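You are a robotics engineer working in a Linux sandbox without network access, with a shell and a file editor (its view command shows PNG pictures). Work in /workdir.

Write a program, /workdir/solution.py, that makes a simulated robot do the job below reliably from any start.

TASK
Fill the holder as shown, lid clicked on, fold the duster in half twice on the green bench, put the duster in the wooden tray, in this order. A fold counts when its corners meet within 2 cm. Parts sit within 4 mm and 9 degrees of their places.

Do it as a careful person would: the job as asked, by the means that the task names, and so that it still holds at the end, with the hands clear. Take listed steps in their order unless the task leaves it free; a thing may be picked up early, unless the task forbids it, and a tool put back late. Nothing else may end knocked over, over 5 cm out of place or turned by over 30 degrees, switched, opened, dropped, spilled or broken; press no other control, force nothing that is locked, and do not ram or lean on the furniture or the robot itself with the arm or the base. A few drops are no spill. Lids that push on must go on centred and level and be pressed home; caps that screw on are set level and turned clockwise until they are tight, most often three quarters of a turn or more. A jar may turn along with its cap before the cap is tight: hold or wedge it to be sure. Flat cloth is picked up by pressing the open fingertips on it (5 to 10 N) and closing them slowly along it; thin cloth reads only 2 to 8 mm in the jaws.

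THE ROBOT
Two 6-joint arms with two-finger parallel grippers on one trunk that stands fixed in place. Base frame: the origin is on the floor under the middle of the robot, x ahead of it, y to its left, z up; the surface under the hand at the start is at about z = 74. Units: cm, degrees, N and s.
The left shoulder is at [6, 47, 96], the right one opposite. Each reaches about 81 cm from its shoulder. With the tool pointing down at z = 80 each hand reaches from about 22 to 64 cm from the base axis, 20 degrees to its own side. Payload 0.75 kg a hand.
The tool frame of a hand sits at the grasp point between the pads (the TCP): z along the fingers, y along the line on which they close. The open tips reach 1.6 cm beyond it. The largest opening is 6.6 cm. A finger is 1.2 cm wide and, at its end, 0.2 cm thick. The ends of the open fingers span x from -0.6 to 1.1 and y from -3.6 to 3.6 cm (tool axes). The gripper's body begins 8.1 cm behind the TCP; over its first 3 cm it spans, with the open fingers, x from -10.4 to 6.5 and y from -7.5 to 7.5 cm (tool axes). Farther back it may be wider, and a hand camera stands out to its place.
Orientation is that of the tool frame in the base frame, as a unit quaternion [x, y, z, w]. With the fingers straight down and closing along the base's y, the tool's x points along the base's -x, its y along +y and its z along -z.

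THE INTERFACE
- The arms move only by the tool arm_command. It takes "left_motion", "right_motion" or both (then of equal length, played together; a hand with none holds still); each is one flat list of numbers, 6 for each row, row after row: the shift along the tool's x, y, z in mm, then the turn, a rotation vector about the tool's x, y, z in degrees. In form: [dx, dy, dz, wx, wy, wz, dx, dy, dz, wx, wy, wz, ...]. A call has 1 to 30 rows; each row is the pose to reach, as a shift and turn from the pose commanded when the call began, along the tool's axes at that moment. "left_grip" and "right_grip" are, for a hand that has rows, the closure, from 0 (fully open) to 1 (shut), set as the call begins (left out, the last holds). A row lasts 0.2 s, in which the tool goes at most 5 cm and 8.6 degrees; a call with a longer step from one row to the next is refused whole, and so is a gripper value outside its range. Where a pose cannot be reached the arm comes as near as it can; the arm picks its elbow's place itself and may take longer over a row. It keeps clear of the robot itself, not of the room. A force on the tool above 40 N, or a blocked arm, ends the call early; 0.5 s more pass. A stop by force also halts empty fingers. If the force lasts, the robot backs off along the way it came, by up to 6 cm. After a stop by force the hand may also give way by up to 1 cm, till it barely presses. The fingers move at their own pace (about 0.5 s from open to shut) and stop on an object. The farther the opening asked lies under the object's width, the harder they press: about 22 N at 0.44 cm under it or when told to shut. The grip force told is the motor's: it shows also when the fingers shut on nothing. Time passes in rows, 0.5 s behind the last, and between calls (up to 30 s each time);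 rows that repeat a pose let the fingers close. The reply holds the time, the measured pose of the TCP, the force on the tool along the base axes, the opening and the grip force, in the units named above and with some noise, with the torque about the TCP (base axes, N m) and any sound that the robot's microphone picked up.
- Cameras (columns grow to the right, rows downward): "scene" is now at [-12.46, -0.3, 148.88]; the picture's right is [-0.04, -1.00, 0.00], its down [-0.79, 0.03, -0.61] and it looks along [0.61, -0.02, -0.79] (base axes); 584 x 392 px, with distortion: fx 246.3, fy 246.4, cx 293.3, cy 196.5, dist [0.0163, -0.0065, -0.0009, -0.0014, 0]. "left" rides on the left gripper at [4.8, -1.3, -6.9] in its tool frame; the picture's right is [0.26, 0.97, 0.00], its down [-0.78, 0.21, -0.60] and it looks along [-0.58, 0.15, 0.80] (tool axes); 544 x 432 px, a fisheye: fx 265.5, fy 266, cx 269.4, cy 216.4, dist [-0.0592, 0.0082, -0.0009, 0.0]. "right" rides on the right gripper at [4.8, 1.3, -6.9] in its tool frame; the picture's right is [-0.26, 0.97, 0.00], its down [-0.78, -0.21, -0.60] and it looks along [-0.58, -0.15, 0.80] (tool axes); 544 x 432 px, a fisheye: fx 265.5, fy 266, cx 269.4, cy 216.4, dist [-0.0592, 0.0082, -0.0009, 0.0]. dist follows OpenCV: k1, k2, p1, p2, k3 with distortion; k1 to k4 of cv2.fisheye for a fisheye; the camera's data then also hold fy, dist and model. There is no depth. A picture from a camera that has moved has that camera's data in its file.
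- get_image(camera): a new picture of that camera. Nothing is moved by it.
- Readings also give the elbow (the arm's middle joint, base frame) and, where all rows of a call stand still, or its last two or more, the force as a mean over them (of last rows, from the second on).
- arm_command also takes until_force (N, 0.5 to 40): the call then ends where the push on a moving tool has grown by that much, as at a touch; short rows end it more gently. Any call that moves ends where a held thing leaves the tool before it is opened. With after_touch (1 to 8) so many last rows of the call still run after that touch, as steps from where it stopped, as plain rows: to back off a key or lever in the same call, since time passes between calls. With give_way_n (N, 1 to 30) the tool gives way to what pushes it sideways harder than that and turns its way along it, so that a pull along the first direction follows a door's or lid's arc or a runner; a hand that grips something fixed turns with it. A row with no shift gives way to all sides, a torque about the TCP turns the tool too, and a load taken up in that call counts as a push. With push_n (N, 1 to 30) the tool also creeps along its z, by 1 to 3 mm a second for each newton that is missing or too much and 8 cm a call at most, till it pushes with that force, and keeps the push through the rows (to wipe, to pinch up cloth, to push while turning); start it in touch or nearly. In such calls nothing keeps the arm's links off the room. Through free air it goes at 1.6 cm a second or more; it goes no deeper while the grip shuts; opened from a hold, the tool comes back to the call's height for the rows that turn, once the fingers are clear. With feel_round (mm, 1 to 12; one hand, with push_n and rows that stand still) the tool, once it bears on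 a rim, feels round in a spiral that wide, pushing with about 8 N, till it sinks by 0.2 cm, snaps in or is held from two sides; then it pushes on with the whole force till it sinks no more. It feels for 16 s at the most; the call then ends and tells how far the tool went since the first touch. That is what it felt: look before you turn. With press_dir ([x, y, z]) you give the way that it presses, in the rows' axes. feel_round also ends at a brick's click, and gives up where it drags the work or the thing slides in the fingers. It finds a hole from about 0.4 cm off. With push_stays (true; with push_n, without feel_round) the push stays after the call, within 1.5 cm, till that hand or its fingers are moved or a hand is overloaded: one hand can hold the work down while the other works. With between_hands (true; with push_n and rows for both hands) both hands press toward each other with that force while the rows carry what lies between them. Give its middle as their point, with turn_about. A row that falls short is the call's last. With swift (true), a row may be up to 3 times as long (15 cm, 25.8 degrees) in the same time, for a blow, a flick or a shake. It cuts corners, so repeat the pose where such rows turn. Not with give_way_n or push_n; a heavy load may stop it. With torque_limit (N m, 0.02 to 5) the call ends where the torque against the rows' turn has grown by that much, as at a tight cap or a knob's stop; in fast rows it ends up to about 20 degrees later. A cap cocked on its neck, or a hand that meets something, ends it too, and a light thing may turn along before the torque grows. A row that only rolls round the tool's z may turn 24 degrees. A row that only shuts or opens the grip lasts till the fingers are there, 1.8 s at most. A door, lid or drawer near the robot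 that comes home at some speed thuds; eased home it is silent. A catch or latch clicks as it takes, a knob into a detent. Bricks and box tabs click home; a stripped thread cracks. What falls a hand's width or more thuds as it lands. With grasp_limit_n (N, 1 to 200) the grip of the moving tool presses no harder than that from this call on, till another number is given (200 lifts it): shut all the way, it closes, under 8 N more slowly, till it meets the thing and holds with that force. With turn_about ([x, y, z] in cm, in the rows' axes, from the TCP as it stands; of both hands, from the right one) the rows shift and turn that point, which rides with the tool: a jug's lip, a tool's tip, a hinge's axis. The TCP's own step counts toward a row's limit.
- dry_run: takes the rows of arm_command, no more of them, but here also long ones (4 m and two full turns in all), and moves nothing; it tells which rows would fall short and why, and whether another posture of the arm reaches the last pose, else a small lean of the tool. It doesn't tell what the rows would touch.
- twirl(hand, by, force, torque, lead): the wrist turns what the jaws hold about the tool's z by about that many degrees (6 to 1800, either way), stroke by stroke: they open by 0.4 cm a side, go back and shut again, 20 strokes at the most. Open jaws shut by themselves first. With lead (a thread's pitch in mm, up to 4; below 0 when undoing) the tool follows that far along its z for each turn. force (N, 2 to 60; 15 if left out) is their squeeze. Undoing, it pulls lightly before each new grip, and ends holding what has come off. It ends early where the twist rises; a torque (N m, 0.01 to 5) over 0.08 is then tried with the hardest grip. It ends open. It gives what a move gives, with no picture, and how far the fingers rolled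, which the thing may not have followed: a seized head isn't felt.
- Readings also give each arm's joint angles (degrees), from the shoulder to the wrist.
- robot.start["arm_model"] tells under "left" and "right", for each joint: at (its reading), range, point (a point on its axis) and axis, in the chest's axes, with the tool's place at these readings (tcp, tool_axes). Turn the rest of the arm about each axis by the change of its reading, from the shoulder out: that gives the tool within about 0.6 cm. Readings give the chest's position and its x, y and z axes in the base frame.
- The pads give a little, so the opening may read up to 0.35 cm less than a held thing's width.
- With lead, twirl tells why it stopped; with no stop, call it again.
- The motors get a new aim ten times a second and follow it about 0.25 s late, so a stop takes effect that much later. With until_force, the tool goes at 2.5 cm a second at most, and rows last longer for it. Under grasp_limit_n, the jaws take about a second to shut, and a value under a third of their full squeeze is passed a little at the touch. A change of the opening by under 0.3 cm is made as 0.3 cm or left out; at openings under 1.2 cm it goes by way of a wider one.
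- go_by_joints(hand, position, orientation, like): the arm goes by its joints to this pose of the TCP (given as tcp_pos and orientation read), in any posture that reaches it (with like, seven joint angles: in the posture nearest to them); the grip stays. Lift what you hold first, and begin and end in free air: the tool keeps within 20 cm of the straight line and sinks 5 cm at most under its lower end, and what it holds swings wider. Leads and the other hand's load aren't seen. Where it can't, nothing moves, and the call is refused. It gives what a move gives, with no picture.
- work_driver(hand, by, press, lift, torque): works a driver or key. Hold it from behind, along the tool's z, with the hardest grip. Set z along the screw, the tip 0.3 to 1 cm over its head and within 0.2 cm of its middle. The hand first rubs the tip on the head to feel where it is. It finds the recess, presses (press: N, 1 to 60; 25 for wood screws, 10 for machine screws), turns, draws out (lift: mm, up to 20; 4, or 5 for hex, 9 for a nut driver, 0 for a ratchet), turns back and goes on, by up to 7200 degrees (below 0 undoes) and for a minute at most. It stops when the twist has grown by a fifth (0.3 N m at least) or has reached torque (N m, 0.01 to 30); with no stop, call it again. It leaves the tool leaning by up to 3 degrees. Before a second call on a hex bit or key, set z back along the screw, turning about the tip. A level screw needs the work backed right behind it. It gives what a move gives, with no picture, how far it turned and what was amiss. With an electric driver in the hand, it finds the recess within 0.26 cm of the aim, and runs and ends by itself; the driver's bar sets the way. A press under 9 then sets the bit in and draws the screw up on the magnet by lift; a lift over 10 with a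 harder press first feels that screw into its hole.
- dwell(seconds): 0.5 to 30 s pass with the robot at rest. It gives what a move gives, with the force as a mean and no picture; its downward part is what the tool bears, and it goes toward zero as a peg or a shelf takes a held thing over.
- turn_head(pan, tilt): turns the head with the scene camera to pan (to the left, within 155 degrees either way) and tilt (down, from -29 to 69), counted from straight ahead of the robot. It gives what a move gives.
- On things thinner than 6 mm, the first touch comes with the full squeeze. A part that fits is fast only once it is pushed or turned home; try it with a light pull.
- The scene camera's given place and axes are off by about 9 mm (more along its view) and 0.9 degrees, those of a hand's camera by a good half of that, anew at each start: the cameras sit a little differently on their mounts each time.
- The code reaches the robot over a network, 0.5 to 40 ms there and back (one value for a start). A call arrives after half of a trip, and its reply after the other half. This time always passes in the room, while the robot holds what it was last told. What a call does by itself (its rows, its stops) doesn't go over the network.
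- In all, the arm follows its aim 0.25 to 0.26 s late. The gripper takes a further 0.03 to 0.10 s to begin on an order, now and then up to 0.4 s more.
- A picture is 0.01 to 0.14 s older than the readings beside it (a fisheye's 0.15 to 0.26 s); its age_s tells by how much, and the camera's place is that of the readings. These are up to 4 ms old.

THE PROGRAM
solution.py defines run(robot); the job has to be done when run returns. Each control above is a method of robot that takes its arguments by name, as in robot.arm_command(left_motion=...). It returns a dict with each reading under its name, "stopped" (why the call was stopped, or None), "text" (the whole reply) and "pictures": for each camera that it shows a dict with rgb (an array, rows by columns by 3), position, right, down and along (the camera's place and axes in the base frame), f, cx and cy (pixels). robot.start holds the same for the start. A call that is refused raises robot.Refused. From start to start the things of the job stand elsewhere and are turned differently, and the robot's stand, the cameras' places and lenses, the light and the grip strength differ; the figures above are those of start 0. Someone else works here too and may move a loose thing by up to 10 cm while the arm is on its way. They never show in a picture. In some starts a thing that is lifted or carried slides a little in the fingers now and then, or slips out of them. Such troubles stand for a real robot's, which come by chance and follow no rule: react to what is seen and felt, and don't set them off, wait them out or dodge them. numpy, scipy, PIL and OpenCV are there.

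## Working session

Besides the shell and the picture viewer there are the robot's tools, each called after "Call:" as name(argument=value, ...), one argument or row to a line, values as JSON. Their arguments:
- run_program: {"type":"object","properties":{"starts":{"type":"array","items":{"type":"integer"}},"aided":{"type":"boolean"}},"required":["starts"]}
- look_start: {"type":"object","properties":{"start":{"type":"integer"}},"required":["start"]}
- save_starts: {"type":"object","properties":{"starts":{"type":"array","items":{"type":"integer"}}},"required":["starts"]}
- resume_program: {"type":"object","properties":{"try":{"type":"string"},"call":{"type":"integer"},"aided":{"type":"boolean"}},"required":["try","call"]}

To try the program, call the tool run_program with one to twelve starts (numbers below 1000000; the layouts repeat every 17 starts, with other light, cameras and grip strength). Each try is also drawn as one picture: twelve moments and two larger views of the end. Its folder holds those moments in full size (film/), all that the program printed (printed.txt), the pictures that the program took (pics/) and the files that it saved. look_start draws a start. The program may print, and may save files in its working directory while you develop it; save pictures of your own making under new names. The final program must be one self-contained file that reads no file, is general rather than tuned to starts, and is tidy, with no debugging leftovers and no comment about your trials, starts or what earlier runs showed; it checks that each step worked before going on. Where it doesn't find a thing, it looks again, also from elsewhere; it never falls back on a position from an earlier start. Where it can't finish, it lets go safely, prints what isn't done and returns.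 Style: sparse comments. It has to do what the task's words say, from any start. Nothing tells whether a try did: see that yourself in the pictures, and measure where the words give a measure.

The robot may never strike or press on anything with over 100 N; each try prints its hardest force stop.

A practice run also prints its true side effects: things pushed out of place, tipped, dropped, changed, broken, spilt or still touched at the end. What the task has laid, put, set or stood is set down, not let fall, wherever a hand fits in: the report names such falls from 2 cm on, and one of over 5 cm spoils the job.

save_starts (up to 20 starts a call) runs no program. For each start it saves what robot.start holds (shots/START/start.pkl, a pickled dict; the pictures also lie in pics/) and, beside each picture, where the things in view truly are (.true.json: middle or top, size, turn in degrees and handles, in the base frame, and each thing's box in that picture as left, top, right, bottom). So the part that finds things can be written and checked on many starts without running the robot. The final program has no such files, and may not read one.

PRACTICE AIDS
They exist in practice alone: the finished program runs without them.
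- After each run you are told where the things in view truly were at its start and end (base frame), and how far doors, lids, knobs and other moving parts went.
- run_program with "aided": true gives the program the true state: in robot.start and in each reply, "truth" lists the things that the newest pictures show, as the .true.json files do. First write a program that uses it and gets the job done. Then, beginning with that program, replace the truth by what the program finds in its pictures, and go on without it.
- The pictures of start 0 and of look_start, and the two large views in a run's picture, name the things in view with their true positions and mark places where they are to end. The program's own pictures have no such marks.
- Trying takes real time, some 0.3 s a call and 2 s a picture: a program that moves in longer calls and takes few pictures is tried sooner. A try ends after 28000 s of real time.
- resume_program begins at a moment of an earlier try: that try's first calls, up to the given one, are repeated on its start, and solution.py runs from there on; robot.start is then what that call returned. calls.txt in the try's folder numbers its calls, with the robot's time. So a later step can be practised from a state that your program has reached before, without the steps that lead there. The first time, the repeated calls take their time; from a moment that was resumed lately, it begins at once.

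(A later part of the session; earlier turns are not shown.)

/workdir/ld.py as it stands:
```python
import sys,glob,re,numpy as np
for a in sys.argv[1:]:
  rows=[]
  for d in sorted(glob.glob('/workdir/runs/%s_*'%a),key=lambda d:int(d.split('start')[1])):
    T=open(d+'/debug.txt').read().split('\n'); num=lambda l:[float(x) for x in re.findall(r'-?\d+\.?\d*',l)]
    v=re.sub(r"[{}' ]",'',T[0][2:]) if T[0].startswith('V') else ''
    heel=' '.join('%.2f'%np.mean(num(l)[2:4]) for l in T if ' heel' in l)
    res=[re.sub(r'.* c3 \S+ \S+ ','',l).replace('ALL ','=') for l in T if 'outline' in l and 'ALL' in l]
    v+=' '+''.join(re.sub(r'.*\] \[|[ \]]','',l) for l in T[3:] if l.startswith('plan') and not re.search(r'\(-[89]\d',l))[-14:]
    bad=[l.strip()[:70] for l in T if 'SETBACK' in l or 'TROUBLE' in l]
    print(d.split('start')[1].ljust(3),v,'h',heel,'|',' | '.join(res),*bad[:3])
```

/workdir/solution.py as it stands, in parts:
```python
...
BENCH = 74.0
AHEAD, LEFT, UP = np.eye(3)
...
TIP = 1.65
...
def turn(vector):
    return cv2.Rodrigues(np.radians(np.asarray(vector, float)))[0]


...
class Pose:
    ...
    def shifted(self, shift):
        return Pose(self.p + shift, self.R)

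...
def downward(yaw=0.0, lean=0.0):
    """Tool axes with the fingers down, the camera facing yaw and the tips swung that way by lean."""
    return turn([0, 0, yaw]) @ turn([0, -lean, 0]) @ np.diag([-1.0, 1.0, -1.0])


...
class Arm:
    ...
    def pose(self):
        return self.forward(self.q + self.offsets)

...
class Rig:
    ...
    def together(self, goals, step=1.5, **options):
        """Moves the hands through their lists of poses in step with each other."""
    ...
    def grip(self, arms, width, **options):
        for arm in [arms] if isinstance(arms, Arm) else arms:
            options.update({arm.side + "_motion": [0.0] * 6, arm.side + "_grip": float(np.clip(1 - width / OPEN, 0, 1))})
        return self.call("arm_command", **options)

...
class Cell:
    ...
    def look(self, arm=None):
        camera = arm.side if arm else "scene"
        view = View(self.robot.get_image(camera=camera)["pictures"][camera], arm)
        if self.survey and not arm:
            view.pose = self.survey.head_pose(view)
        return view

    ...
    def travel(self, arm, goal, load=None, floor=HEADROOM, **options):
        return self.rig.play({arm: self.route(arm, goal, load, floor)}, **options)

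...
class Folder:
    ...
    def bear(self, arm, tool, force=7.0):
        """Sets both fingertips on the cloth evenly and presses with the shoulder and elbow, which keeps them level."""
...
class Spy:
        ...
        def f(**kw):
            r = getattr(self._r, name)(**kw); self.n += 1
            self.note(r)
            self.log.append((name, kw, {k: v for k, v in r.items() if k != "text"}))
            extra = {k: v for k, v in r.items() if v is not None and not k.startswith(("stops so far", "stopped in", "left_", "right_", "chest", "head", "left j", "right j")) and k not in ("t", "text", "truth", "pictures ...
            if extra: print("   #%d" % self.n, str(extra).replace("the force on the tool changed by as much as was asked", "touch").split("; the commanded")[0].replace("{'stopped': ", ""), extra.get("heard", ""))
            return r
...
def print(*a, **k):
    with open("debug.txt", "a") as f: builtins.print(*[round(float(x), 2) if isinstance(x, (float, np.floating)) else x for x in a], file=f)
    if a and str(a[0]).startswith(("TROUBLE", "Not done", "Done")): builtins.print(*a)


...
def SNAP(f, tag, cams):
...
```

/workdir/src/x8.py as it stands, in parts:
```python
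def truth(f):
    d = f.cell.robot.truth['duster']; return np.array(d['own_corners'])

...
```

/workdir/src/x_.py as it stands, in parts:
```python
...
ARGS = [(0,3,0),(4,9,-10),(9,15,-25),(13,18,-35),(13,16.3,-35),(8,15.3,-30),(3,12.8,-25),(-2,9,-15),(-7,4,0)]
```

Call:
run_program(
  starts=[0,2,3,4,8,9,12,13,34,36,38,42],
  aided=true,
)

```text
start 0: the program ran to its end; ended at 202 s after 102 calls; force stops 0; side effects: none; picture: runs/141_start0/film.png
truly, at the start (base frame, cm): polish tin middle [42.6, 28.0, 76.1], turned -127.0 degrees; lemon oil bottle middle [49.0, 45.1, 78.7], turned 162.0 degrees; round wax brush middle [49.6, 22.2, 79.6], turned -173.0 degrees; pale filler stick middle [43.6, 42.2, 77.1], turned 76.0 degrees; dark filler stick middle [29.1, 27.3, 77.1], turned -91.0 degrees; red lid middle [39.0, 18.1, 74.6], turned 103.0 degrees; duster middle [49.1, -3.8, 74.0], its own corners [[31.6, 14.1, 74.1], [31.5, -20.2, 74.1], [65.7, -21.0, 74.1], [65.8, 13.4, 74.1]], 100% lying open; green bench top [65.0, -3.0, 74.0], turned -90.0 degrees; wooden tray top [45.5, -36.4, 74.5], turned -105.0 degrees; wooden tray middle [45.5, -36.4, 75.5], turned -105.0 degrees; leaflet middle [80.7, 25.6, 87.3], turned -107.0 degrees
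truly, at the end (base frame, cm): polish tin middle [42.6, 28.0, 76.1], turned -127.0 degrees; lemon oil bottle middle [49.0, 45.1, 78.7], turned 162.0 degrees; pale filler stick middle [43.6, 42.2, 77.1], turned 76.0 degrees; dark filler stick middle [29.1, 27.3, 77.1], turned -91.0 degrees; red lid middle [39.0, 18.1, 74.6], turned 103.0 degrees; duster middle [46.3, -35.4, 75.6], its own corners [[54.8, -30.3, 74.6], [55.1, -32.7, 74.9], [57.2, -31.0, 74.6], [56.1, -30.4, 74.6]], 24% lying open; wooden tray top [45.5, -36.4, 74.5], turned -105.0 degrees; wooden tray middle [45.5, -36.4, 75.5], turned -105.0 degrees

start 2: the program ran to its end; ended at 250 s after 123 calls; force stops 0; side effects: none; picture: runs/141_start2/film.png
truly, at the start (base frame, cm): polish tin middle [53.2, 21.0, 76.1], turned 99.0 degrees; lemon oil bottle middle [38.3, 22.6, 78.7], turned 89.0 degrees; round wax brush middle [40.6, 45.1, 79.6], turned -74.0 degrees; pale filler stick middle [47.9, 21.5, 77.1], turned 169.0 degrees; dark filler stick middle [48.9, 38.5, 77.1], turned 12.0 degrees; red lid middle [37.9, 31.0, 74.6], turned 60.0 degrees; duster middle [56.7, -9.5, 74.0], its own corners [[38.9, 8.1, 74.1], [39.5, -26.3, 74.1], [73.6, -26.3, 74.1], [73.1, 8.0, 74.1]], 100% lying open; green bench top [70.0, -8.0, 74.0], turned -90.0 degrees; wooden tray top [47.2, -46.2, 74.5], turned -80.0 degrees
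truly, at the end (base frame, cm): lemon oil bottle middle [38.3, 22.6, 78.7], turned 89.0 degrees; round wax brush middle [40.6, 45.1, 79.6], turned -74.0 degrees; dark filler stick middle [48.9, 38.5, 77.1], turned 12.0 degrees; red lid middle [37.9, 31.0, 74.6], turned 60.0 degrees; duster middle [45.9, -45.7, 74.8], its own corners [[51.5, -34.9, 74.6], [50.2, -35.4, 74.9], [49.9, -35.3, 74.8], [50.2, -35.2, 74.7]], 27% lying open; wooden tray middle [47.2, -46.2, 75.5], turned -80.0 degrees

start 3: the program ran to its end; ended at 180 s after 96 calls; force stops 0; side effects: none; picture: runs/141_start3/film.png
truly, at the start (base frame, cm): polish tin middle [36.4, 29.0, 76.1], turned -5.0 degrees; lemon oil bottle middle [26.7, 48.6, 78.7], turned 24.0 degrees; round wax brush middle [24.7, 40.5, 79.6], turned -137.0 degrees; pale filler stick middle [30.2, 33.5, 77.1], turned -83.0 degrees; dark filler stick middle [39.6, 57.8, 77.1], turned -53.0 degrees; red lid middle [27.3, 26.4, 74.6], turned 106.0 degrees; duster middle [39.9, 1.3, 74.0], its own corners [[20.8, 17.4, 74.1], [24.1, -16.8, 74.1], [58.1, -14.1, 74.1], [54.8, 20.0, 74.1]], 100% lying open; green bench top [60.0, 2.0, 74.0], turned -90.0 degrees; wooden tray middle [47.4, -35.8, 75.5], turned -75.0 degrees
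truly, at the end (base frame, cm): polish tin middle [36.4, 29.0, 76.1], turned -5.0 degrees; red lid middle [27.3, 26.4, 74.6], turned 106.0 degrees; duster middle [47.5, -36.4, 74.8], its own corners [[52.8, -25.6, 74.6], [51.8, -26.1, 74.8], [51.5, -26.0, 74.8], [51.8, -25.8, 74.7]], 27% lying open; green bench top [60.0, 2.0, 74.0], turned -90.0 degrees; wooden tray top [47.4, -35.8, 74.5], turned -75.0 degrees; wooden tray middle [47.4, -35.8, 75.5], turned -75.0 degrees

start 4: the program ran to its end; ended at 206 s after 111 calls; force stops 0; side effects: none; picture: runs/141_start4/film.png
truly, at the start (base frame, cm): polish tin middle [45.1, 20.2, 76.1], turned 174.0 degrees; lemon oil bottle middle [28.2, 36.7, 78.7], turned 114.0 degrees; round wax brush middle [55.0, 48.4, 79.6], turned 48.0 degrees; pale filler stick middle [42.3, 38.7, 77.1], turned -110.0 degrees; dark filler stick middle [47.3, 27.7, 77.1], turned 65.0 degrees; red lid middle [36.2, 23.6, 74.6], turned 104.0 degrees; duster middle [43.7, -6.0, 74.0], its own corners [[26.7, 12.4, 74.1], [25.7, -22.0, 74.1], [59.9, -23.5, 74.1], [60.7, 10.7, 74.1]], 100% lying open; green bench top [65.0, -3.0, 74.0], turned -90.0 degrees; wooden tray top [55.1, -39.1, 74.5], turned -94.0 degrees
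truly, at the end (base frame, cm): polish tin middle [45.1, 20.2, 76.1], turned 174.0 degrees; round wax brush middle [55.0, 48.4, 79.6], turned 48.0 degrees; pale filler stick middle [42.3, 38.7, 77.1], turned -110.0 degrees; dark filler stick middle [47.3, 27.7, 77.1], turned 65.0 degrees; red lid middle [36.2, 23.6, 74.6], turned 104.0 degrees; duster middle [52.1, -39.1, 75.0], its own corners [[60.2, -31.0, 74.6], [59.0, -30.6, 74.9], [58.7, -29.6, 74.8], [58.3, -30.1, 74.7]], 25% lying open; green bench top [65.0, -3.0, 74.0], turned -90.0 degrees; wooden tray top [55.1, -39.1, 74.5], turned -94.0 degrees; wooden tray middle [55.1, -39.1, 75.5], turned -94.0 degrees

start 8: the program ran to its end; ended at 218 s after 109 calls; force stops 0; side effects: none; picture: runs/141_start8/film.png
truly, at the start (base frame, cm): polish tin middle [40.7, 20.7, 76.1], turned -104.0 degrees; lemon oil bottle middle [41.3, 39.5, 78.7], turned -97.0 degrees; round wax brush middle [49.6, 29.5, 79.6], turned 103.0 degrees; pale filler stick middle [37.8, 32.3, 77.1], turned 117.0 degrees; dark filler stick middle [56.9, 46.0, 77.1], turned -82.0 degrees; red lid middle [29.5, 40.2, 74.6], turned 76.0 degrees; duster middle [47.6, -4.9, 74.0], its own corners [[30.5, 13.4, 74.1], [29.7, -20.9, 74.1], [63.8, -22.4, 74.1], [64.6, 11.8, 74.1]], 100% lying open; green bench top [65.0, -3.0, 74.0], turned -90.0 degrees; wooden tray top [55.9, -43.3, 74.5], turned -63.0 degrees
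truly, at the end (base frame, cm): polish tin middle [40.7, 20.7, 76.1], turned -104.0 degrees; lemon oil bottle middle [41.3, 39.5, 78.7], turned -97.0 degrees; round wax brush middle [49.6, 29.5, 79.6], turned 103.0 degrees; pale filler stick middle [37.8, 32.3, 77.1], turned 117.0 degrees; dark filler stick middle [56.9, 46.0, 77.1], turned -82.0 degrees; duster middle [55.7, -43.1, 75.0], its own corners [[58.2, -31.9, 74.6], [58.8, -32.7, 74.9], [58.2, -31.6, 74.8], [57.7, -32.0, 74.7]], 26% lying open; green bench top [65.0, -3.0, 74.0], turned -90.0 degrees; wooden tray middle [55.9, -43.3, 75.5], turned -63.0 degrees

start 9: the program ran to its end; ended at 203 s after 105 calls; force stops 0; side effects: none; picture: runs/141_start9/film.png
truly, at the start (base frame, cm): polish tin middle [40.1, 29.4, 76.1], turned 36.0 degrees; lemon oil bottle middle [41.5, 17.8, 78.7], turned 180.0 degrees; round wax brush middle [41.0, 39.8, 79.6], turned -85.0 degrees; pale filler stick middle [32.5, 30.5, 77.1], turned -55.0 degrees; dark filler stick middle [47.7, 43.1, 77.1], turned 42.0 degrees; red lid middle [41.7, 47.8, 74.6], turned 80.0 degrees; duster middle [44.3, -3.4, 74.0], its own corners [[25.5, 13.2, 74.1], [28.0, -21.1, 74.1], [62.2, -19.3, 74.1], [59.7, 15.0, 74.1]], 100% lying open; green bench top [65.0, -3.0, 74.0], turned -90.0 degrees; wooden tray top [55.9, -44.2, 74.5], turned -75.0 degrees
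truly, at the end (base frame, cm): polish tin middle [40.1, 29.4, 76.1], turned 36.0 degrees; lemon oil bottle middle [41.5, 17.8, 78.7], turned 180.0 degrees; round wax brush middle [41.0, 39.8, 79.6], turned -85.0 degrees; pale filler stick middle [32.5, 30.5, 77.1], turned -55.0 degrees; dark filler stick middle [47.7, 43.1, 77.1], turned 42.0 degrees; red lid middle [41.7, 47.8, 74.6], turned 80.0 degrees; duster middle [53.7, -42.9, 75.0], its own corners [[59.8, -32.9, 74.6], [59.7, -34.0, 74.9], [59.3, -32.7, 74.8], [58.9, -32.8, 74.7]], 27% lying open; wooden tray middle [55.9, -44.2, 75.5], turned -75.0 degrees

start 12: the program ran to its end; ended at 206 s after 110 calls; force stops 0; side effects: none; picture: runs/141_start12/film.png
truly, at the start (base frame, cm): polish tin middle [27.4, 36.7, 76.1], turned -134.0 degrees; lemon oil bottle middle [26.7, 26.8, 78.7], turned 75.0 degrees; round wax brush middle [38.6, 44.1, 79.6], turned 120.0 degrees; pale filler stick middle [32.4, 51.0, 77.1], turned -79.0 degrees; dark filler stick middle [37.2, 35.7, 77.1], turned 15.0 degrees; red lid middle [31.7, 19.6, 74.6], turned 16.0 degrees; duster middle [40.2, -0.9, 74.0], its own corners [[23.2, 17.5, 74.1], [22.2, -16.9, 74.1], [56.4, -18.5, 74.1], [57.2, 15.8, 74.1]], 100% lying open; green bench top [60.0, -3.0, 74.0], turned -90.0 degrees; wooden tray top [51.3, -44.4, 74.5], turned -96.0 degrees
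truly, at the end (base frame, cm): lemon oil bottle middle [26.7, 26.8, 78.7], turned 75.0 degrees; round wax brush middle [38.6, 44.1, 79.6], turned 120.0 degrees; dark filler stick middle [37.2, 35.7, 77.1], turned 15.0 degrees; red lid middle [31.7, 19.6, 74.6], turned 16.0 degrees; duster middle [50.5, -44.3, 74.8], its own corners [[59.5, -36.4, 74.6], [57.8, -35.7, 74.8], [57.4, -35.6, 74.8], [58.1, -35.6, 74.7]], 27% lying open; green bench top [60.0, -3.0, 74.0], turned -90.0 degrees; wooden tray top [51.3, -44.4, 74.5], turned -96.0 degrees; wooden tray middle [51.3, -44.4, 75.5], turned -96.0 degrees

start 13: the program ran to its end; ended at 253 s after 127 calls; force stops 0; side effects: none; picture: runs/141_start13/film.png
truly, at the start (base frame, cm): polish tin middle [45.0, 33.1, 76.1], turned -153.0 degrees; lemon oil bottle middle [44.9, 61.3, 78.7], turned 135.0 degrees; round wax brush middle [48.6, 40.9, 79.6], turned -35.0 degrees; pale filler stick middle [49.1, 54.9, 77.1], turned -142.0 degrees; dark filler stick middle [36.3, 27.8, 77.1], turned -67.0 degrees; red lid middle [33.7, 49.2, 74.6], turned 39.0 degrees; duster middle [43.5, 4.9, 74.0], its own corners [[26.9, 23.7, 74.1], [25.1, -10.6, 74.1], [59.2, -13.1, 74.1], [61.0, 21.2, 74.1]], 100% lying open; green bench top [65.0, 7.0, 74.0], turned -90.0 degrees; wooden tray top [48.6, -33.5, 74.5], turned -78.0 degrees; wooden tray middle [48.6, -33.5, 75.5], turned -78.0 degrees
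truly, at the end (base frame, cm): polish tin middle [45.0, 33.1, 76.1], turned -153.0 degrees; lemon oil bottle middle [44.9, 61.3, 78.7], turned 135.0 degrees; round wax brush middle [48.6, 40.9, 79.6], turned -35.0 degrees; pale filler stick middle [49.1, 54.9, 77.1], turned -142.0 degrees; dark filler stick middle [36.3, 27.8, 77.1], turned -67.0 degrees; duster middle [47.4, -32.7, 75.1], its own corners [[54.0, -23.1, 74.6], [53.4, -23.7, 75.2], [53.3, -23.0, 74.8], [53.1, -23.1, 74.7]], 26% lying open; green bench top [65.0, 7.0, 74.0], turned -90.0 degrees; wooden tray top [48.6, -33.5, 74.5], turned -78.0 degrees; wooden tray middle [48.6, -33.5, 75.5], turned -78.0 degrees

start 34: the program ran to its end; ended at 203 s after 106 calls; force stops 0; side effects: none; picture: runs/141_start34/film.png
truly, at the start (base frame, cm): polish tin middle [42.6, 28.0, 76.1], turned -127.0 degrees; lemon oil bottle middle [49.0, 45.1, 78.7], turned 162.0 degrees; round wax brush middle [49.6, 22.2, 79.6], turned -173.0 degrees; pale filler stick middle [43.6, 42.2, 77.1], turned 76.0 degrees; dark filler stick middle [29.1, 27.3, 77.1], turned -91.0 degrees; red lid middle [39.0, 18.1, 74.6], turned 103.0 degrees; duster middle [49.1, -3.8, 74.0], its own corners [[31.6, 14.1, 74.1], [31.5, -20.2, 74.1], [65.7, -21.0, 74.1], [65.8, 13.4, 74.1]], 100% lying open; green bench top [65.0, -3.0, 74.0], turned -90.0 degrees; wooden tray top [45.5, -36.4, 74.5], turned -105.0 degrees; leaflet middle [80.7, 25.6, 87.3], turned -107.0 degrees
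truly, at the end (base frame, cm): polish tin middle [42.6, 28.0, 76.1], turned -127.0 degrees; lemon oil bottle middle [49.0, 45.1, 78.7], turned 162.0 degrees; pale filler stick middle [43.6, 42.2, 77.1], turned 76.0 degrees; dark filler stick middle [29.1, 27.3, 77.1], turned -91.0 degrees; red lid middle [39.0, 18.1, 74.6], turned 103.0 degrees; duster middle [44.9, -35.3, 75.2], its own corners [[54.7, -29.2, 74.6], [53.6, -29.9, 74.9], [54.0, -28.3, 74.8], [53.3, -28.2, 74.7]], 26% lying open; green bench top [65.0, -3.0, 74.0], turned -90.0 degrees; wooden tray top [45.5, -36.4, 74.5], turned -105.0 degrees; wooden tray middle [45.5, -36.4, 75.5], turned -105.0 degrees

start 36: the program ran to its end; ended at 249 s after 125 calls; force stops 0; side effects: none; picture: runs/141_start36/film.png
truly, at the start (base frame, cm): polish tin middle [53.2, 21.0, 76.1], turned 99.0 degrees; lemon oil bottle middle [38.3, 22.6, 78.7], turned 89.0 degrees; round wax brush middle [40.6, 45.1, 79.6], turned -74.0 degrees; pale filler stick middle [47.9, 21.5, 77.1], turned 169.0 degrees; dark filler stick middle [48.9, 38.5, 77.1], turned 12.0 degrees; red lid middle [37.9, 31.0, 74.6], turned 60.0 degrees; duster middle [56.7, -9.5, 74.0], its own corners [[38.9, 8.1, 74.1], [39.5, -26.3, 74.1], [73.6, -26.3, 74.1], [73.1, 8.0, 74.1]], 100% lying open; green bench top [70.0, -8.0, 74.0], turned -90.0 degrees; wooden tray top [47.2, -46.2, 74.5], turned -80.0 degrees; wooden tray middle [47.2, -46.2, 75.5], turned -80.0 degrees
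truly, at the end (base frame, cm): lemon oil bottle middle [38.3, 22.6, 78.7], turned 89.0 degrees; round wax brush middle [40.6, 45.1, 79.6], turned -74.0 degrees; dark filler stick middle [48.9, 38.5, 77.1], turned 12.0 degrees; red lid middle [37.9, 31.0, 74.6], turned 60.0 degrees; duster middle [45.1, -46.3, 75.0], its own corners [[49.0, -37.2, 74.6], [51.6, -37.0, 74.7], [51.9, -36.2, 74.6], [50.3, -36.3, 74.6]], 27% lying open; wooden tray middle [47.3, -46.2, 75.5], turned -80.0 degrees

start 38: the program ran to its end; ended at 194 s after 101 calls; force stops 0; side effects: none; picture: runs/141_start38/film.png
truly, at the start (base frame, cm): polish tin middle [45.1, 20.2, 76.1], turned 174.0 degrees; lemon oil bottle middle [28.3, 36.7, 78.7], turned 114.0 degrees; round wax brush middle [55.0, 48.4, 79.6], turned 48.0 degrees; pale filler stick middle [42.3, 38.7, 77.1], turned -110.0 degrees; dark filler stick middle [47.3, 27.7, 77.1], turned 65.0 degrees; red lid middle [36.2, 23.6, 74.6], turned 104.0 degrees; duster middle [43.7, -6.0, 74.0], its own corners [[26.7, 12.4, 74.1], [25.7, -22.0, 74.1], [59.9, -23.6, 74.1], [60.7, 10.7, 74.1]], 100% lying open; green bench top [65.0, -3.0, 74.0], turned -90.0 degrees; wooden tray top [55.1, -39.1, 74.5], turned -94.0 degrees
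truly, at the end (base frame, cm): pale filler stick middle [42.3, 38.7, 77.1], turned -110.0 degrees; red lid middle [36.2, 23.6, 74.6], turned 104.0 degrees; duster middle [54.3, -37.6, 75.1], its own corners [[62.9, -30.1, 74.6], [63.1, -31.5, 74.8], [63.2, -29.7, 74.7], [61.6, -29.5, 74.7]], 26% lying open; green bench top [65.0, -3.0, 74.0], turned -90.0 degrees; wooden tray middle [55.1, -39.1, 75.5], turned -94.0 degrees

start 42: the program ran to its end; ended at 208 s after 104 calls; force stops 0; side effects: none; picture: runs/141_start42/film.png
truly, at the start (base frame, cm): polish tin middle [40.7, 20.7, 76.1], turned -104.0 degrees; lemon oil bottle middle [41.3, 39.5, 78.7], turned -97.0 degrees; round wax brush middle [49.6, 29.5, 79.6], turned 103.0 degrees; pale filler stick middle [37.8, 32.3, 77.1], turned 117.0 degrees; dark filler stick middle [56.9, 46.0, 77.1], turned -82.0 degrees; red lid middle [29.5, 40.2, 74.6], turned 76.0 degrees; duster middle [47.6, -4.9, 74.0], its own corners [[30.5, 13.4, 74.1], [29.7, -20.9, 74.1], [63.8, -22.4, 74.1], [64.6, 11.9, 74.1]], 100% lying open; green bench top [65.0, -3.0, 74.0], turned -90.0 degrees; wooden tray top [55.9, -43.3, 74.5], turned -63.0 degrees
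truly, at the end (base frame, cm): duster middle [53.9, -43.6, 74.8], its own corners [[56.5, -31.6, 74.6], [54.8, -32.4, 74.9], [54.7, -32.7, 74.8], [55.5, -32.2, 74.7]], 28% lying open; wooden tray middle [55.9, -43.3, 75.5], turned -63.0 degrees
```

```bash
cd /workdir; python t90.py 141; python ld.py 141
```

```text
141_0   f1 -0.4 -0.3 |  0.8  0.7 band 1.5 heel 0.50/1 pin  0.0  0.1  1.1  1.3 L 29.8 w 0.21 0.52 | H 1.0 -3.0 -1.8 y -2.1 -3.0 -0.3  | 0.9 -0.9 -0.1 y -1.2 -0.7 1.5 ALL 2.9
141_2   f1 -0.3 -0.1 |  0.9  0.6 band 1.4 heel 0.40/1 pin -0.3  0.4  0.7  0.3 L 30.1 w 0.27 0.69 | H -0.1 -2.2 -1.6 y 0.6 0.1 -0.2 z 0.2 0.9 0  | 0.4 0.5 0 y 1.4 0.6 0 ALL 1.5
141_3   f1 -0.4 -0.4 |  0.9  0.8 band 1.3 heel 0.50/1 pin -0.1 -0.2  1.0  0.5 L 30.0 w 0.26 0.18 | H 0.1 -2.0 -1.3 y 0.3 0 -0.5 z 0.1 0.7 -0.1  | 0.5 0 -0.6 y 0.9 0.8 0 ALL 1.4
141_4   f1 -0.3  0.0 |  0.7  0.7 band 1.7 heel 0.45/1 pin  0.1  0.7  0.7  0.3 L 30.2 w 0.38 0.81 | H -0.1 -1.3 -1.3 y 1.3 0 0.6 z 0.5 0.6 0  | 0.6 0.4 -0.1 y 1.5 0.4 0.8 ALL 1.6
141_8   f1 -0.3  0.0 |  0.8  0.7 band 1.6 heel 0.25/1 pin  0.0  0.0  0.8  0.7 L 30.3 w 0.26 0.26 | H 0.1 -2.5 -2.3 y 0.2 -1.6 -1.1 z 0.1 0.6 -0.3  | 0.2 0.1 -0.2 y 0.5 0.6 1.1 ALL 1.1
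141_9   f1 -0.4  0.0 |  0.9  0.7 band 1.5 heel 0.35/1 pin  0.0  0.1  0.7  0.3 L 30.1 w 0.24 0.18 | H 0.3 -1.4 0 y -0.2 -1.0 -0.7 z 0.1 0.5 0  | 0.3 0.1 0 y 0.8 1.0 1.6 ALL 1.6
141_12  f1 -0.5 -0.3 |  0.8  0.7 band 1.5 heel 0.40/3 pin -0.3 -0.1  0.6  0.6 L 30.2 w 0.38 0.16 | H 0.4 -2.1 -2.0 y 0.1 -1.0 -1.1  | 1.3 -0.2 -0.6 y 1.0 0.4 -0.3 ALL 2.3
141_13  f1  0.0 -0.8 |  1.0  0.1 band 1.5 heel 0.50/1 pin  0.1 -0.5  0.9  1.1 L 29.8 w 0.53 0.20 | H 0.2 -2.8 -2.5 y 0 -1.8 -1.5 z 0.1 0.6 0.3  | 0.2 0.1 0 y 0.8 0.3 0.5 z -0.1 0.5 0.1 ALL 0.8
141_34  f1 -0.3  0.0 |  0.7  0.6 band 1.6 heel 0.45/1 pin -0.1  0.4  0.7  0.6 L 29.9 w 0.59 0.17 | H 0.3 -1.9 -2.1 y 0.5 -0.7 -0.2 z 0.3 1.1 0.2  | 0.6 1.1 0.2 y 1.3 0.7 1.2 ALL 1.4
141_36  f1 -0.3 -0.1 |  0.9  0.7 band 1.5 heel 0.25/1 pin  0.7  0.0  0.6  0.4 L 29.9 w 0.20 0.15 | H 0.6 -1.4 -0.6 y -2.3 -0.3 1.2  | 0.5 0.1 0.2 y -1.7 1.3 2.2 ALL 3.9
141_38  f1 -0.3 -0.1 |  0.8  0.6 band 1.6 heel 0.35/1 pin  0.2  0.6  0.8  0.5 L 30.2 w 0.72 0.72 | H -0.1 -1.6 -1.6 y 0.5 -0.6 0 z 0.4 0.8 0.2  | 0.3 -0.2 -0.2 y 1.2 1.1 1.9 ALL 1.9
141_42  f1 -0.4 -0.1 |  0.7  0.6 band 1.5 heel 0.35/1 pin  0.0  0.2  1.0  0.5 L 30.3 w 0.69 0.23 | H 0.2 -1.7 -1.3 y 0.7 -0.5 -0.8 z 0.1 0.5 -0.3  | 0.2 0.2 -0.4 y 1.3 -0.1 -0.8 ALL 2.2
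0    (-1,15),(-1,0) h 0.50 | x 0.9 -0.9 -0.1 y -1.2 -0.7 1.5 =2.9 | x 0.4 2.5 0.2 y -1.3 -0.1 1.2 =2.7
2    (3,15),(3,0) h 0.40 | x 0.4 0.5 0 y 1.4 0.6 0 =1.5 | x 0.2 0.2 0 y 1.3 -0.1 -0.3 =1.7
3    (1,15),(1,0) h 0.50 | x 0.5 0 -0.6 y 0.9 0.8 0 =1.4 | x 0.2 0.3 0.1 y 1.0 -0.1 -0.4 =1.4
4    (0,20),(0,0) h 0.45 | x 0.6 0.4 -0.1 y 1.5 0.4 0.8 =1.6 | x 1.1 0.6 -0.5 y 1.8 0.6 0.5 =2.1
8    (1,15),(1,0) h 0.25 | x 0.2 0.1 -0.2 y 0.5 0.6 1.1 =1.1 | x 0.2 1.2 -0.1 y 0.5 0.6 0.6 =1.3
9    (1,15),(1,0) h 0.35 | x 0.3 0.1 0 y 0.8 1.0 1.6 =1.6 | x 0.3 1.4 0 y 0.8 0.5 0.4 =1.5
12   (1,15),(1,0) h 0.55 0.10 0.40 | x 1.3 -0.2 -0.6 y 1.0 0.4 -0.3 =2.3 | x 0.9 0.1 0 y 1.4 -0.3 -0.7 =2.3
13   )(0,15),(0,-6) h 0.50 | x 0.2 0.1 0 y 0.8 0.3 0.5 z -0.1 0.5 0.1 =0.8 | x 0.2 0.7 -0.1 y 0.9 0.2 0.2 z -0.1 0.5 0.1 =1.0
34   (0,20),(0,0) h 0.45 | x 0.6 1.1 0.2 y 1.3 0.7 1.2 =1.4 | x 0.8 1.6 0 y 1.5 0.6 0.7 =1.7
36   (1,20),(1,0) h 0.25 | x 0.5 0.1 0.2 y -1.7 1.3 2.2 =3.9 | x 0.5 1.0 0.3 y -1.5 1.1 1.6 =3.1
38   (1,20),(1,0) h 0.35 | x 0.3 -0.2 -0.2 y 1.2 1.1 1.9 =1.9 | x 0.5 1.9 0.1 y 1.3 1.6 1.6 =2.5
42   (0,20),(0,0) h 0.35 | x 0.2 0.2 -0.4 y 1.3 -0.1 -0.8 =2.2 | x 0.1 -0.3 -0.1 y 1.2 -0.7 -0.9 =2.1
```

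```bash
cd /workdir; cat ma.sh; ls -t src | head -30; f=$(ls -t src/x*.py | head -1); echo $f; cat $f; for s in 141_start0 141_start36 141_start42 141_start12 139_start34 139_start9 139_start3 139_start4; do echo $s; grep "outline.*ALL" runs/$s/debug.txt | head -1; done; head -c 600 t91.py t92.py t93.py t94.py t95.py
```

```text
cd /workdir; (cat src/$1.py; echo "ARGS = $3") > src/x_.py; sh mx.sh x_ $2
t_.py
vision.py
fold.py
fold_140.py
y5.py
y4.py
x_.py
x14.py
x13.py
x12.py
y3.py
fill.py
cloth.py
fill_129.py
fold_129.py
cloth_129.py
main.py
core.py
t_res.py
cell.py
cell_126.py
fill_126.py
vision_126.py
t_drop.py
fill_119.py
x11.py
fold_121.py
cloth_118.py
fold_118.py
t_fast.py
src/x_.py

def reachy(f, frame, hands, want):
    for angle in sorted(np.arange(-50, 51, 2.5), key=lambda a: abs(a - want)):
        poses = {a: frame @ Pose(R=turn([0, angle, 0])) @ t for a, t in hands.items()}
        if all(a.spans([p]) and a.posture(p) is not None for a, p in poses.items()): return poses, angle
    raise Trouble('no reach %s' % (frame.p))

def exp(f):
    cell, rig = f.cell, f.rig; L, R = f.arms
    f.brink = 25; cell.look(); SNAP(f, 'start', ())
    tools = {a: a.pose for a in f.arms}
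    crease = crease_between(*(t(FINGERTIP) for t in tools.values()))
    hands = {a: crease.inverse() @ t for a, t in tools.items()}
    print('crease', crease.p, heading(crease.R[:, 0]))
    for d, z, tilt in ARGS:
        poses, angle = reachy(f, crease @ Pose((d, 0, z)), hands, tilt)
        rig.together({a: [p] for a, p in poses.items()}, step=1.2)
        cell.look(); cell.look(R); C = np.array(cell.robot.truth['duster']['own_corners'])
        print((d, z), angle, 'x', C[[0, 3, 2, 1], 0], 'y', C[[0, 3, 2, 1], 1], 'z', C[[0, 3, 2, 1], 2] - 74)
    rig.grip(f.arms, 3.3); rig.together({a: [a.pose.shifted(4 * UP)] for a in f.arms}); f.withdraw(); f.survey()
ARGS = [(0,3,0),(4,9,-10),(9,15,-25),(13,18,-35),(13,16.3,-35),(8,15.3,-30),(3,12.8,-25),(-2,9,-15),(-7,4,0)]
141_start0
77 outline area 316 ext 17.1 16.7 c3 29.6 -3.7 x 0.9 -0.9 -0.1 y -1.2 -0.7 1.5 ALL 2.9
141_start36
101 outline area 317 ext 18.7 15.2 c3 29.6 -0.6 x 0.5 0.1 0.2 y -1.7 1.3 2.2 ALL 3.9
141_start42
76 outline area 320 ext 16.2 17.4 c3 28.7 -1.0 x 0.2 0.2 -0.4 y 1.3 -0.1 -0.8 ALL 2.2
141_start12
82 outline area 337 ext 17.8 16.7 c3 29.1 0 x 1.3 -0.2 -0.6 y 1.0 0.4 -0.3 ALL 2.3
139_start34
75 outline area 316 ext 17.5 15.5 c3 29.3 -1.2 x -0.4 2.1 0 y -0.5 2.0 0.9 ALL 3.5
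139_start9
77 outline area 324 ext 18.1 15.8 c3 29.4 -0.9 x 0.1 1.4 -0.1 y -0.6 1.6 1.5 ALL 2.6
139_start3
79 outline area 325 ext 16.8 17.3 c3 29.1 -1.0 x 0.5 -0.3 -0.4 y 1.1 -0.7 -0.8 ALL 2.1
139_start4
76 outline area 307 ext 16.3 17.1 c3 29.2 -0.2 x 0.3 0.3 -0.2 y 1.3 -0.3 -0.7 ALL 2.1
==> t91.py <==
import sys,glob,re,numpy as np,pickle
num=lambda l:[float(x) for x in re.findall(r'-?\d+\.?\d*',l)]
def corners(L,n):
    for t in L[n-1][2].get('truth') or []:
        if t['name']=='duster': return np.array(t['own_corners'])
for a in sys.argv[1:]:
  for d in sorted(glob.glob('/workdir/runs/%s_*'%a),key=lambda d:int(d.split('start')[1])):
    try: T=open(d+'/debug.txt').read().split('\n'); L=pickle.load(open(d+'/log.pkl','rb'))['log']
    except: continue
    f1=[l for l in T if 'outline' in l and 'c1-2' in l and abs(num(l.split('c0')[1])[0])<8]
    res=[l for l in T if 'outline' in l and 'AL
==> t92.py <==
import sys,pickle,cv2,numpy as np,re
# rows: runs; cols: right pinched, left lifted, scene hanging (crop), scene laid (crop), right before tow
o=[]
for d in sys.argv[1:]:
    d='/workdir/runs/'+d.replace('_','_start'); L=pickle.load(open(d+'/log.pkl','rb'))['log']; T=open(d+'/debug.txt').read().split('\n')
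    nh=[int(l.split()[0]) for l in T if 'hanging' in l and 'ALL' in l][-1]; npi=[int(l.split()[0]) for l in T if 'pinched' in l][-1]
    ims=[(i+1,l[1]['camera']) for i,l in enumerate(L) if l[0]=='get_image']
    nl=[n for n,c in ims if n>nh and c=='scene'][0]; nr=[n for n,c in ims if n>nh a
==> t93.py <==
import sys,pickle,cv2,numpy as np,re
o=[]
for d in sys.argv[1:]:
    d='/workdir/runs/'+d.replace('_','_start'); L=pickle.load(open(d+'/log.pkl','rb'))['log']; T=open(d+'/debug.txt').read().split('\n')
    nh=[int(l.split()[0]) for l in T if 'hanging' in l and 'ALL' in l][-1]; nl=[int(l.split()[0]) for l in T if 'laid' in l][0]
    nv=[int(l.split()[0]) for l in T if ' view' in l][:1]
    row=[]
    for n in [nh-2,nh-1,nl]+nv:
        c,p=list(L[n-1][2]['pictures'].items())[0]; im=p['rgb'][:,:,::-1]
        im=cv2.resize(im,(480,381),interpolation=3); cv2.putText(im,d[-7:]+' %d %s'%(n,c),(3,14
==> t94.py <==
import sys,glob,re,numpy as np,pickle
num=lambda l:[float(x) for x in re.findall(r'-?\d+\.?\d*',l)]
def corners(L,n):
    for t in L[n-1][2].get('truth') or []:
        if t['name']=='duster': return np.array(t['own_corners'])
rows=[]
for a in sys.argv[1:]:
  for d in sorted(glob.glob('/workdir/runs/%s_*'%a),key=lambda d:int(d.split('start')[1])):
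    try: T=open(d+'/debug.txt').read().split('\n'); L=pickle.load(open(d+'/log.pkl','rb'))['log']
    except: continue
    if any('AGAIN' in l for l in T): continue
    f1=[l for l in T if 'outline' in l and 'c1-2' in l and abs(num(l.split('c0')[1])[
==> t95.py <==
from t30 import *
f,c,C=make(8)
for a in c.rig.arms: print(a.side,a.limits.T, a.span)
def tool(lean): return fingertips(0,downward(0,lean))
for arm,x in ((f.left,30.0),(f.right,44.2)):
  for lean in ((15,20) if arm is f.left else (0,10)):
    for z in (3,9,13):
      row=[]
      for y in (np.arange(-24,-9,2) if arm is f.left else np.arange(-2,13,2)):
        ok=[]
        for ang in range(-60,61,5):
            pose=Pose((x,y,74+z),turn([-ang,0,0]))@tool(lean)   # ang>0: top toward +y
            if arm.spans([pose]) and arm.posture(pose) is not None and off_trunk(pose(f.fist))>1.0 and pose(f
```

```bash
cd /workdir; cat mx.sh; ls states | head -40; cat > src/x15.py <<'E'

def exp(f):
    cell, rig = f.cell, f.rig; L, R = f.arms
    f.brink = 25; cell.look(); SNAP(f, 'start', ())
    for w, extra, yaw in ARGS:
        C = np.array(cell.robot.truth['duster']['own_corners'])
        P = np.array([C[:, 0].max(), C[:, 1].min(), BENCH]); P0 = np.array([C[:, 0].min(), C[:, 1].max(), BENCH])
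        d = turn([0, 0, yaw]) @ AHEAD
        Rt = downward(yaw, 0)
        toe = np.array([-0.19, 0, TIP])
        goal = Pose(P + d * (w / 2 + extra) - Rt @ toe, Rt)
        far = np.abs(P - P0).max() * 1.42 + 1.0 + extra
        start = goal.shifted(-far * d)
        rig.grip(L, w)
        cell.travel(L, start.shifted(8 * UP), floor=82)
        cell.look(L)
        f.bear(L, start, 3.0)
        cell.look(L)
        a = L.pose
        n = int(far / 0.8) + 1
        for i in range(n):
            rig.together({L: [a.shifted(d * far * (i + 1) / n - 0.15 * UP)]}, step=0.4, pressing=True)
            print('  at', L.pose.p - goal.p, L.force)
            SNAP(f, 'push', ('left',))
        rig.together({L: [L.pose.shifted(-1.5 * d + 0.3 * UP), L.pose.shifted(-1.5 * d + 5 * UP)]})
        SNAP(f, 'after', ('left',))
E
sed -i 's/^def run/def run/' src/x15.py; cat src/x_.py >/dev/null; sh ma.sh x15 c36 "[(2.5,0.3,-45)]"; tail -30 solution.py
```

```text
cd /workdir/src; cat core.py vision.py survey.py cell.py fill.py cloth.py fold.py main.py dev.py x.py $1.py | sed "s/^STATE = ''/STATE = '$2'/" > ../solution.py; cd ..; python -c "import solution"
c0.pkl
c12.pkl
c13.pkl
c14.pkl
c2.pkl
c3.pkl
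c34.pkl
c35.pkl
c36.pkl
c37.pkl
c38.pkl
c4.pkl
c41.pkl
c42.pkl
c44.pkl
c47.pkl
c7.pkl
c8.pkl
c9.pkl
f14.pkl
f2.pkl
f3.pkl
f4.pkl
f8.pkl
f9.pkl
p14.pkl
p2.pkl
p3.pkl
p4.pkl
p8.pkl
p9.pkl
        print("TROUBLE", e)
    finally:
        spy.save()

def exp(f):
    cell, rig = f.cell, f.rig; L, R = f.arms
    f.brink = 25; cell.look(); SNAP(f, 'start', ())
    for w, extra, yaw in ARGS:
        C = np.array(cell.robot.truth['duster']['own_corners'])
        P = np.array([C[:, 0].max(), C[:, 1].min(), BENCH]); P0 = np.array([C[:, 0].min(), C[:, 1].max(), BENCH])
        d = turn([0, 0, yaw]) @ AHEAD
        Rt = downward(yaw, 0)
        toe = np.array([-0.19, 0, TIP])
        goal = Pose(P + d * (w / 2 + extra) - Rt @ toe, Rt)
        far = np.abs(P - P0).max() * 1.42 + 1.0 + extra
        start = goal.shifted(-far * d)
        rig.grip(L, w)
        cell.travel(L, start.shifted(8 * UP), floor=82)
        cell.look(L)
        f.bear(L, start, 3.0)
        cell.look(L)
        a = L.pose
        n = int(far / 0.8) + 1
        for i in range(n):
            rig.together({L: [a.shifted(d * far * (i + 1) / n - 0.15 * UP)]}, step=0.4, pressing=True)
            print('  at', L.pose.p - goal.p, L.force)
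            SNAP(f, 'push', ('left',))
        rig.together({L: [L.pose.shifted(-1.5 * d + 0.3 * UP), L.pose.shifted(-1.5 * d + 5 * UP)]})
        SNAP(f, 'after', ('left',))
ARGS = [(2.5,0.3,-45)]
```

Call:
resume_program(
  try="141_start36",
  call=101,
  aided=true,
)

```text
start 36: the program ran to its end; ended at 248 s after 35 calls; force stops 0; side effects: duster is still touched; picture: runs/142_start36/film.png
truly, at the start (base frame, cm): polish tin middle [53.2, 21.0, 76.1], turned 99.0 degrees; lemon oil bottle middle [38.3, 22.6, 78.7], turned 89.0 degrees; round wax brush middle [40.6, 45.1, 79.6], turned -74.0 degrees; pale filler stick middle [47.9, 21.5, 77.1], turned 169.0 degrees; dark filler stick middle [48.9, 38.5, 77.1], turned 12.0 degrees; red lid middle [37.9, 31.0, 74.6], turned 60.0 degrees; duster middle [56.7, -9.5, 74.0], its own corners [[38.9, 8.1, 74.1], [39.5, -26.3, 74.1], [73.6, -26.3, 74.1], [73.1, 8.0, 74.1]], 100% lying open; green bench top [70.0, -8.0, 74.0], turned -90.0 degrees; wooden tray top [47.2, -46.2, 74.5], turned -80.0 degrees; wooden tray middle [47.2, -46.2, 75.5], turned -80.0 degrees
truly, at the end (base frame, cm): polish tin middle [53.2, 21.0, 76.1], turned 99.0 degrees; lemon oil bottle middle [38.3, 22.6, 78.7], turned 89.0 degrees; round wax brush middle [40.6, 45.1, 79.6], turned -74.0 degrees; pale filler stick middle [47.9, 21.5, 77.1], turned 169.0 degrees; dark filler stick middle [48.9, 38.5, 77.1], turned 12.0 degrees; duster middle [37.5, -7.8, 75.0], its own corners [[30.2, -2.4, 74.0], [29.6, 0.6, 74.2], [29.7, 1.5, 74.1], [29.6, -0.6, 74.1]], 26% lying open; green bench top [70.0, -8.0, 74.0], turned -90.0 degrees; wooden tray top [47.2, -46.2, 74.5], turned -80.0 degrees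; wooden tray middle [47.2, -46.2, 75.5], turned -80.0 degrees
TROUBLE arm_command was refused: row 1 steps farther than a row can; nothing moved
```

```bash
cd /workdir; d=$(ls -td runs/* | head -1); echo $d; cat $d/debug.txt; cat show.py
```

```text
runs/142_start36
2 start c3 29.6 -0.6 x 0.5 0.1 0.2 y -1.7 1.3 2.2 ALL 3.9
   bear 6 [-0.67  0.28 -4.59] tilt -0.11 F [-1.21 -0.45  3.35]
  at [-5.55  4.48 -4.58] [-3.2  4.4  1.6]
18 push c3 29.6 -0.6 x 0.5 0.1 0.2 y -1.7 1.3 2.2 ALL 3.9
  at [-5.52  3.78 -4.54] [-6.8  4.5  3.2]
20 push c3 29.6 -0.6 x 0.5 0.1 0.2 y -1.7 1.3 2.2 ALL 3.9
  at [-5.51  3.25 -4.49] [-8.   7.5  4.9]
22 push c3 29.6 -0.6 x 0.5 0.1 0.2 y -1.7 1.3 2.2 ALL 3.9
  at [-5.51  2.52 -4.46] [-11.4   7.7   8.6]
24 push c3 29.6 -0.6 x 0.5 0.1 0.2 y -1.7 1.3 2.2 ALL 3.9
  at [-5.53  1.78 -4.42] [-13.   10.5  11. ]
26 push c3 29.6 -0.6 x 0.5 0.1 0.2 y -1.7 1.3 2.2 ALL 3.9
  at [-5.51  1.19 -4.38] [-9.9  1.4  2.6]
28 push c3 29.6 -0.6 x 0.5 0.1 0.2 y -1.7 1.3 2.2 ALL 3.9
  at [-5.49  0.35 -4.37] [-15.7   9.7  11.9]
30 push c3 29.6 -0.6 x 0.5 0.1 0.2 y -1.7 1.3 2.2 ALL 3.9
  at [-5.52 -0.3  -4.36] [-18.5  14.   11.4]
32 push c3 29.6 -0.6 x 0.5 0.1 0.1 y -1.7 1.3 2.2 ALL 3.9
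  at [-5.53 -0.99 -4.32] [-19.5  13.3  13.8]
34 push c3 29.6 -0.6 x 0.6 0 0.1 y -1.8 1.2 2.1 ALL 3.9
TROUBLE arm_command was refused: row 1 steps farther than a row can; nothing moved
import sys,pickle,cv2,numpy as np
# show.py rundir cols scale n1 n2 ...  (call numbers of get_image; ranges a-b; optional camera filter cam=left)
d=sys.argv[1];cols=int(sys.argv[2]);sc=float(sys.argv[3]);L=pickle.load(open(d+'/log.pkl','rb'))['log']
ns=[];cam=None
for a in sys.argv[4:]:
    if a.startswith('cam='): cam=a[4:].split(',')
    elif '-' in a: x,y=a.split('-');ns+=range(int(x),min(int(y),len(L))+1)
    else: ns.append(int(a))
o=[]
for n in ns:
    for c,p in L[n-1][2].get('pictures',{}).items():
        if cam and c not in cam: continue
        im=p['rgb'][:,:,::-1]
        if c=='scene': im=cv2.resize(im[80:296,130:402],None,fx=2,fy=2,interpolation=2)
        im=cv2.resize(im,None,fx=sc,fy=sc,interpolation=3 if sc<1 else 2);cv2.putText(im,f'{n} {c}',(3,14),0,.5,(255,255,0),1);o.append(im)
while len(o)%cols:o.append(o[0]*0)
cv2.imwrite('pics/a.png',np.vstack([np.hstack(o[i:i+cols]) for i in range(0,len(o),cols)]))
```

```bash
cd /workdir; sh ma.sh x15 c0 "[(2.5,0.3,-45)]"
```

```text
(no output)
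```

Call:
resume_program(
  try="141_start0",
  call=77,
  aided=true,
)

```text
start 0: the program ran to its end; ended at 184 s after 26 calls; force stops 0; side effects: none; picture: runs/143_start0/film.png
truly, at the start (base frame, cm): polish tin middle [42.6, 28.0, 76.1], turned -127.0 degrees; lemon oil bottle middle [49.0, 45.1, 78.7], turned 162.0 degrees; round wax brush middle [49.6, 22.2, 79.6], turned -173.0 degrees; pale filler stick middle [43.6, 42.2, 77.1], turned 76.0 degrees; dark filler stick middle [29.1, 27.3, 77.1], turned -91.0 degrees; red lid middle [39.0, 18.1, 74.6], turned 103.0 degrees; duster middle [49.1, -3.8, 74.0], its own corners [[31.6, 14.1, 74.1], [31.5, -20.2, 74.1], [65.7, -21.0, 74.1], [65.8, 13.4, 74.1]], 100% lying open; green bench top [65.0, -3.0, 74.0], turned -90.0 degrees; wooden tray top [45.5, -36.4, 74.5], turned -105.0 degrees; wooden tray middle [45.5, -36.4, 75.5], turned -105.0 degrees; leaflet middle [80.7, 25.6, 87.3], turned -107.0 degrees
truly, at the end (base frame, cm): lemon oil bottle middle [49.0, 45.1, 78.7], turned 162.0 degrees; round wax brush middle [49.6, 22.2, 79.6], turned -173.0 degrees; dark filler stick middle [29.1, 27.3, 77.1], turned -91.0 degrees; red lid middle [39.0, 18.1, 74.6], turned 103.0 degrees; duster middle [39.7, -11.1, 74.9], its own corners [[31.3, -6.2, 74.1], [30.7, -7.3, 76.6], [31.2, -5.4, 74.6], [31.5, -5.7, 74.1]], 25% lying open; green bench top [65.0, -3.0, 74.0], turned -90.0 degrees; wooden tray top [45.5, -36.4, 74.5], turned -105.0 degrees; wooden tray middle [45.5, -36.4, 75.5], turned -105.0 degrees
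```

```bash
cd /workdir; d=$(ls -td runs/* | head -1); echo $d; cat $d/debug.txt; python show.py $d 3 0.8 1-60 cam=left
```

```text
runs/143_start0
2 start c3 29.6 -3.7 x 0.9 -0.9 -0.1 y -1.2 -0.7 1.5 ALL 2.9
   bear 1 [ 0.29 -0.3   0.19] tilt -0.15 F [ 0.34 -0.67  3.96]
  at [-3.03  2.54  0.21] [-1.8  2.6  7.7]
12 push c3 29.6 -3.7 x 0.9 -0.8 0.3 y -1.2 -0.7 0.6 z 0 0.9 -0.1 ALL 2.0
  at [-2.53  1.94  0.22] [-1.3  3.1  0.3]
14 push c3 29.8 -3.9 x 0.7 -0.8 0.6 y -1.0 -0.7 0.2 z 0 1.4 -0.1 ALL 2.2
  at [-1.73  1.43  0.27] [-0.9  4.   0.5]
16 push c3 30.5 -4.5 x 0 -0.3 0.7 y -0.4 -1.6 0.3 z 0.1 2.1 0 ALL 3.0
  at [-1.37  0.9   0.21] [-1.1  0.7  2.5]
18 push c3 30.8 -4.9 x -0.2 -0.3 0.7 y -0.2 -1.8 0.2 z 0.1 2.0 0 ALL 3.0
  at [-0.86  0.32  0.34] [-2.5  3.7  1.3]
20 push c3 31.2 -5.4 x -0.3 -0.2 0.8 y -0.2 -1.9 0.1 z 0 1.9 -0.2 ALL 3.1
  at [-0.32 -0.16  0.22] [-2.   2.6  0.1]
22 push c3 31.5 -5.7 x -0.3 0 1.0 y -0.4 -2.0 0 z 0.1 2.0 -0.1 ALL 3.1
  at [ 0.16 -0.71  0.32] [-3.1  5.2  0.7]
24 push c3 32.0 -6.2 x -0.3 0 1.0 y -0.4 -2.1 0 z 0.2 1.9 -0.2 ALL 3.1
26 after c3 31.5 -5.7 x -0.2 -0.8 -0.3 y -0.5 -1.6 0.3 z 0 2.5 0.5 ALL 3.1
```

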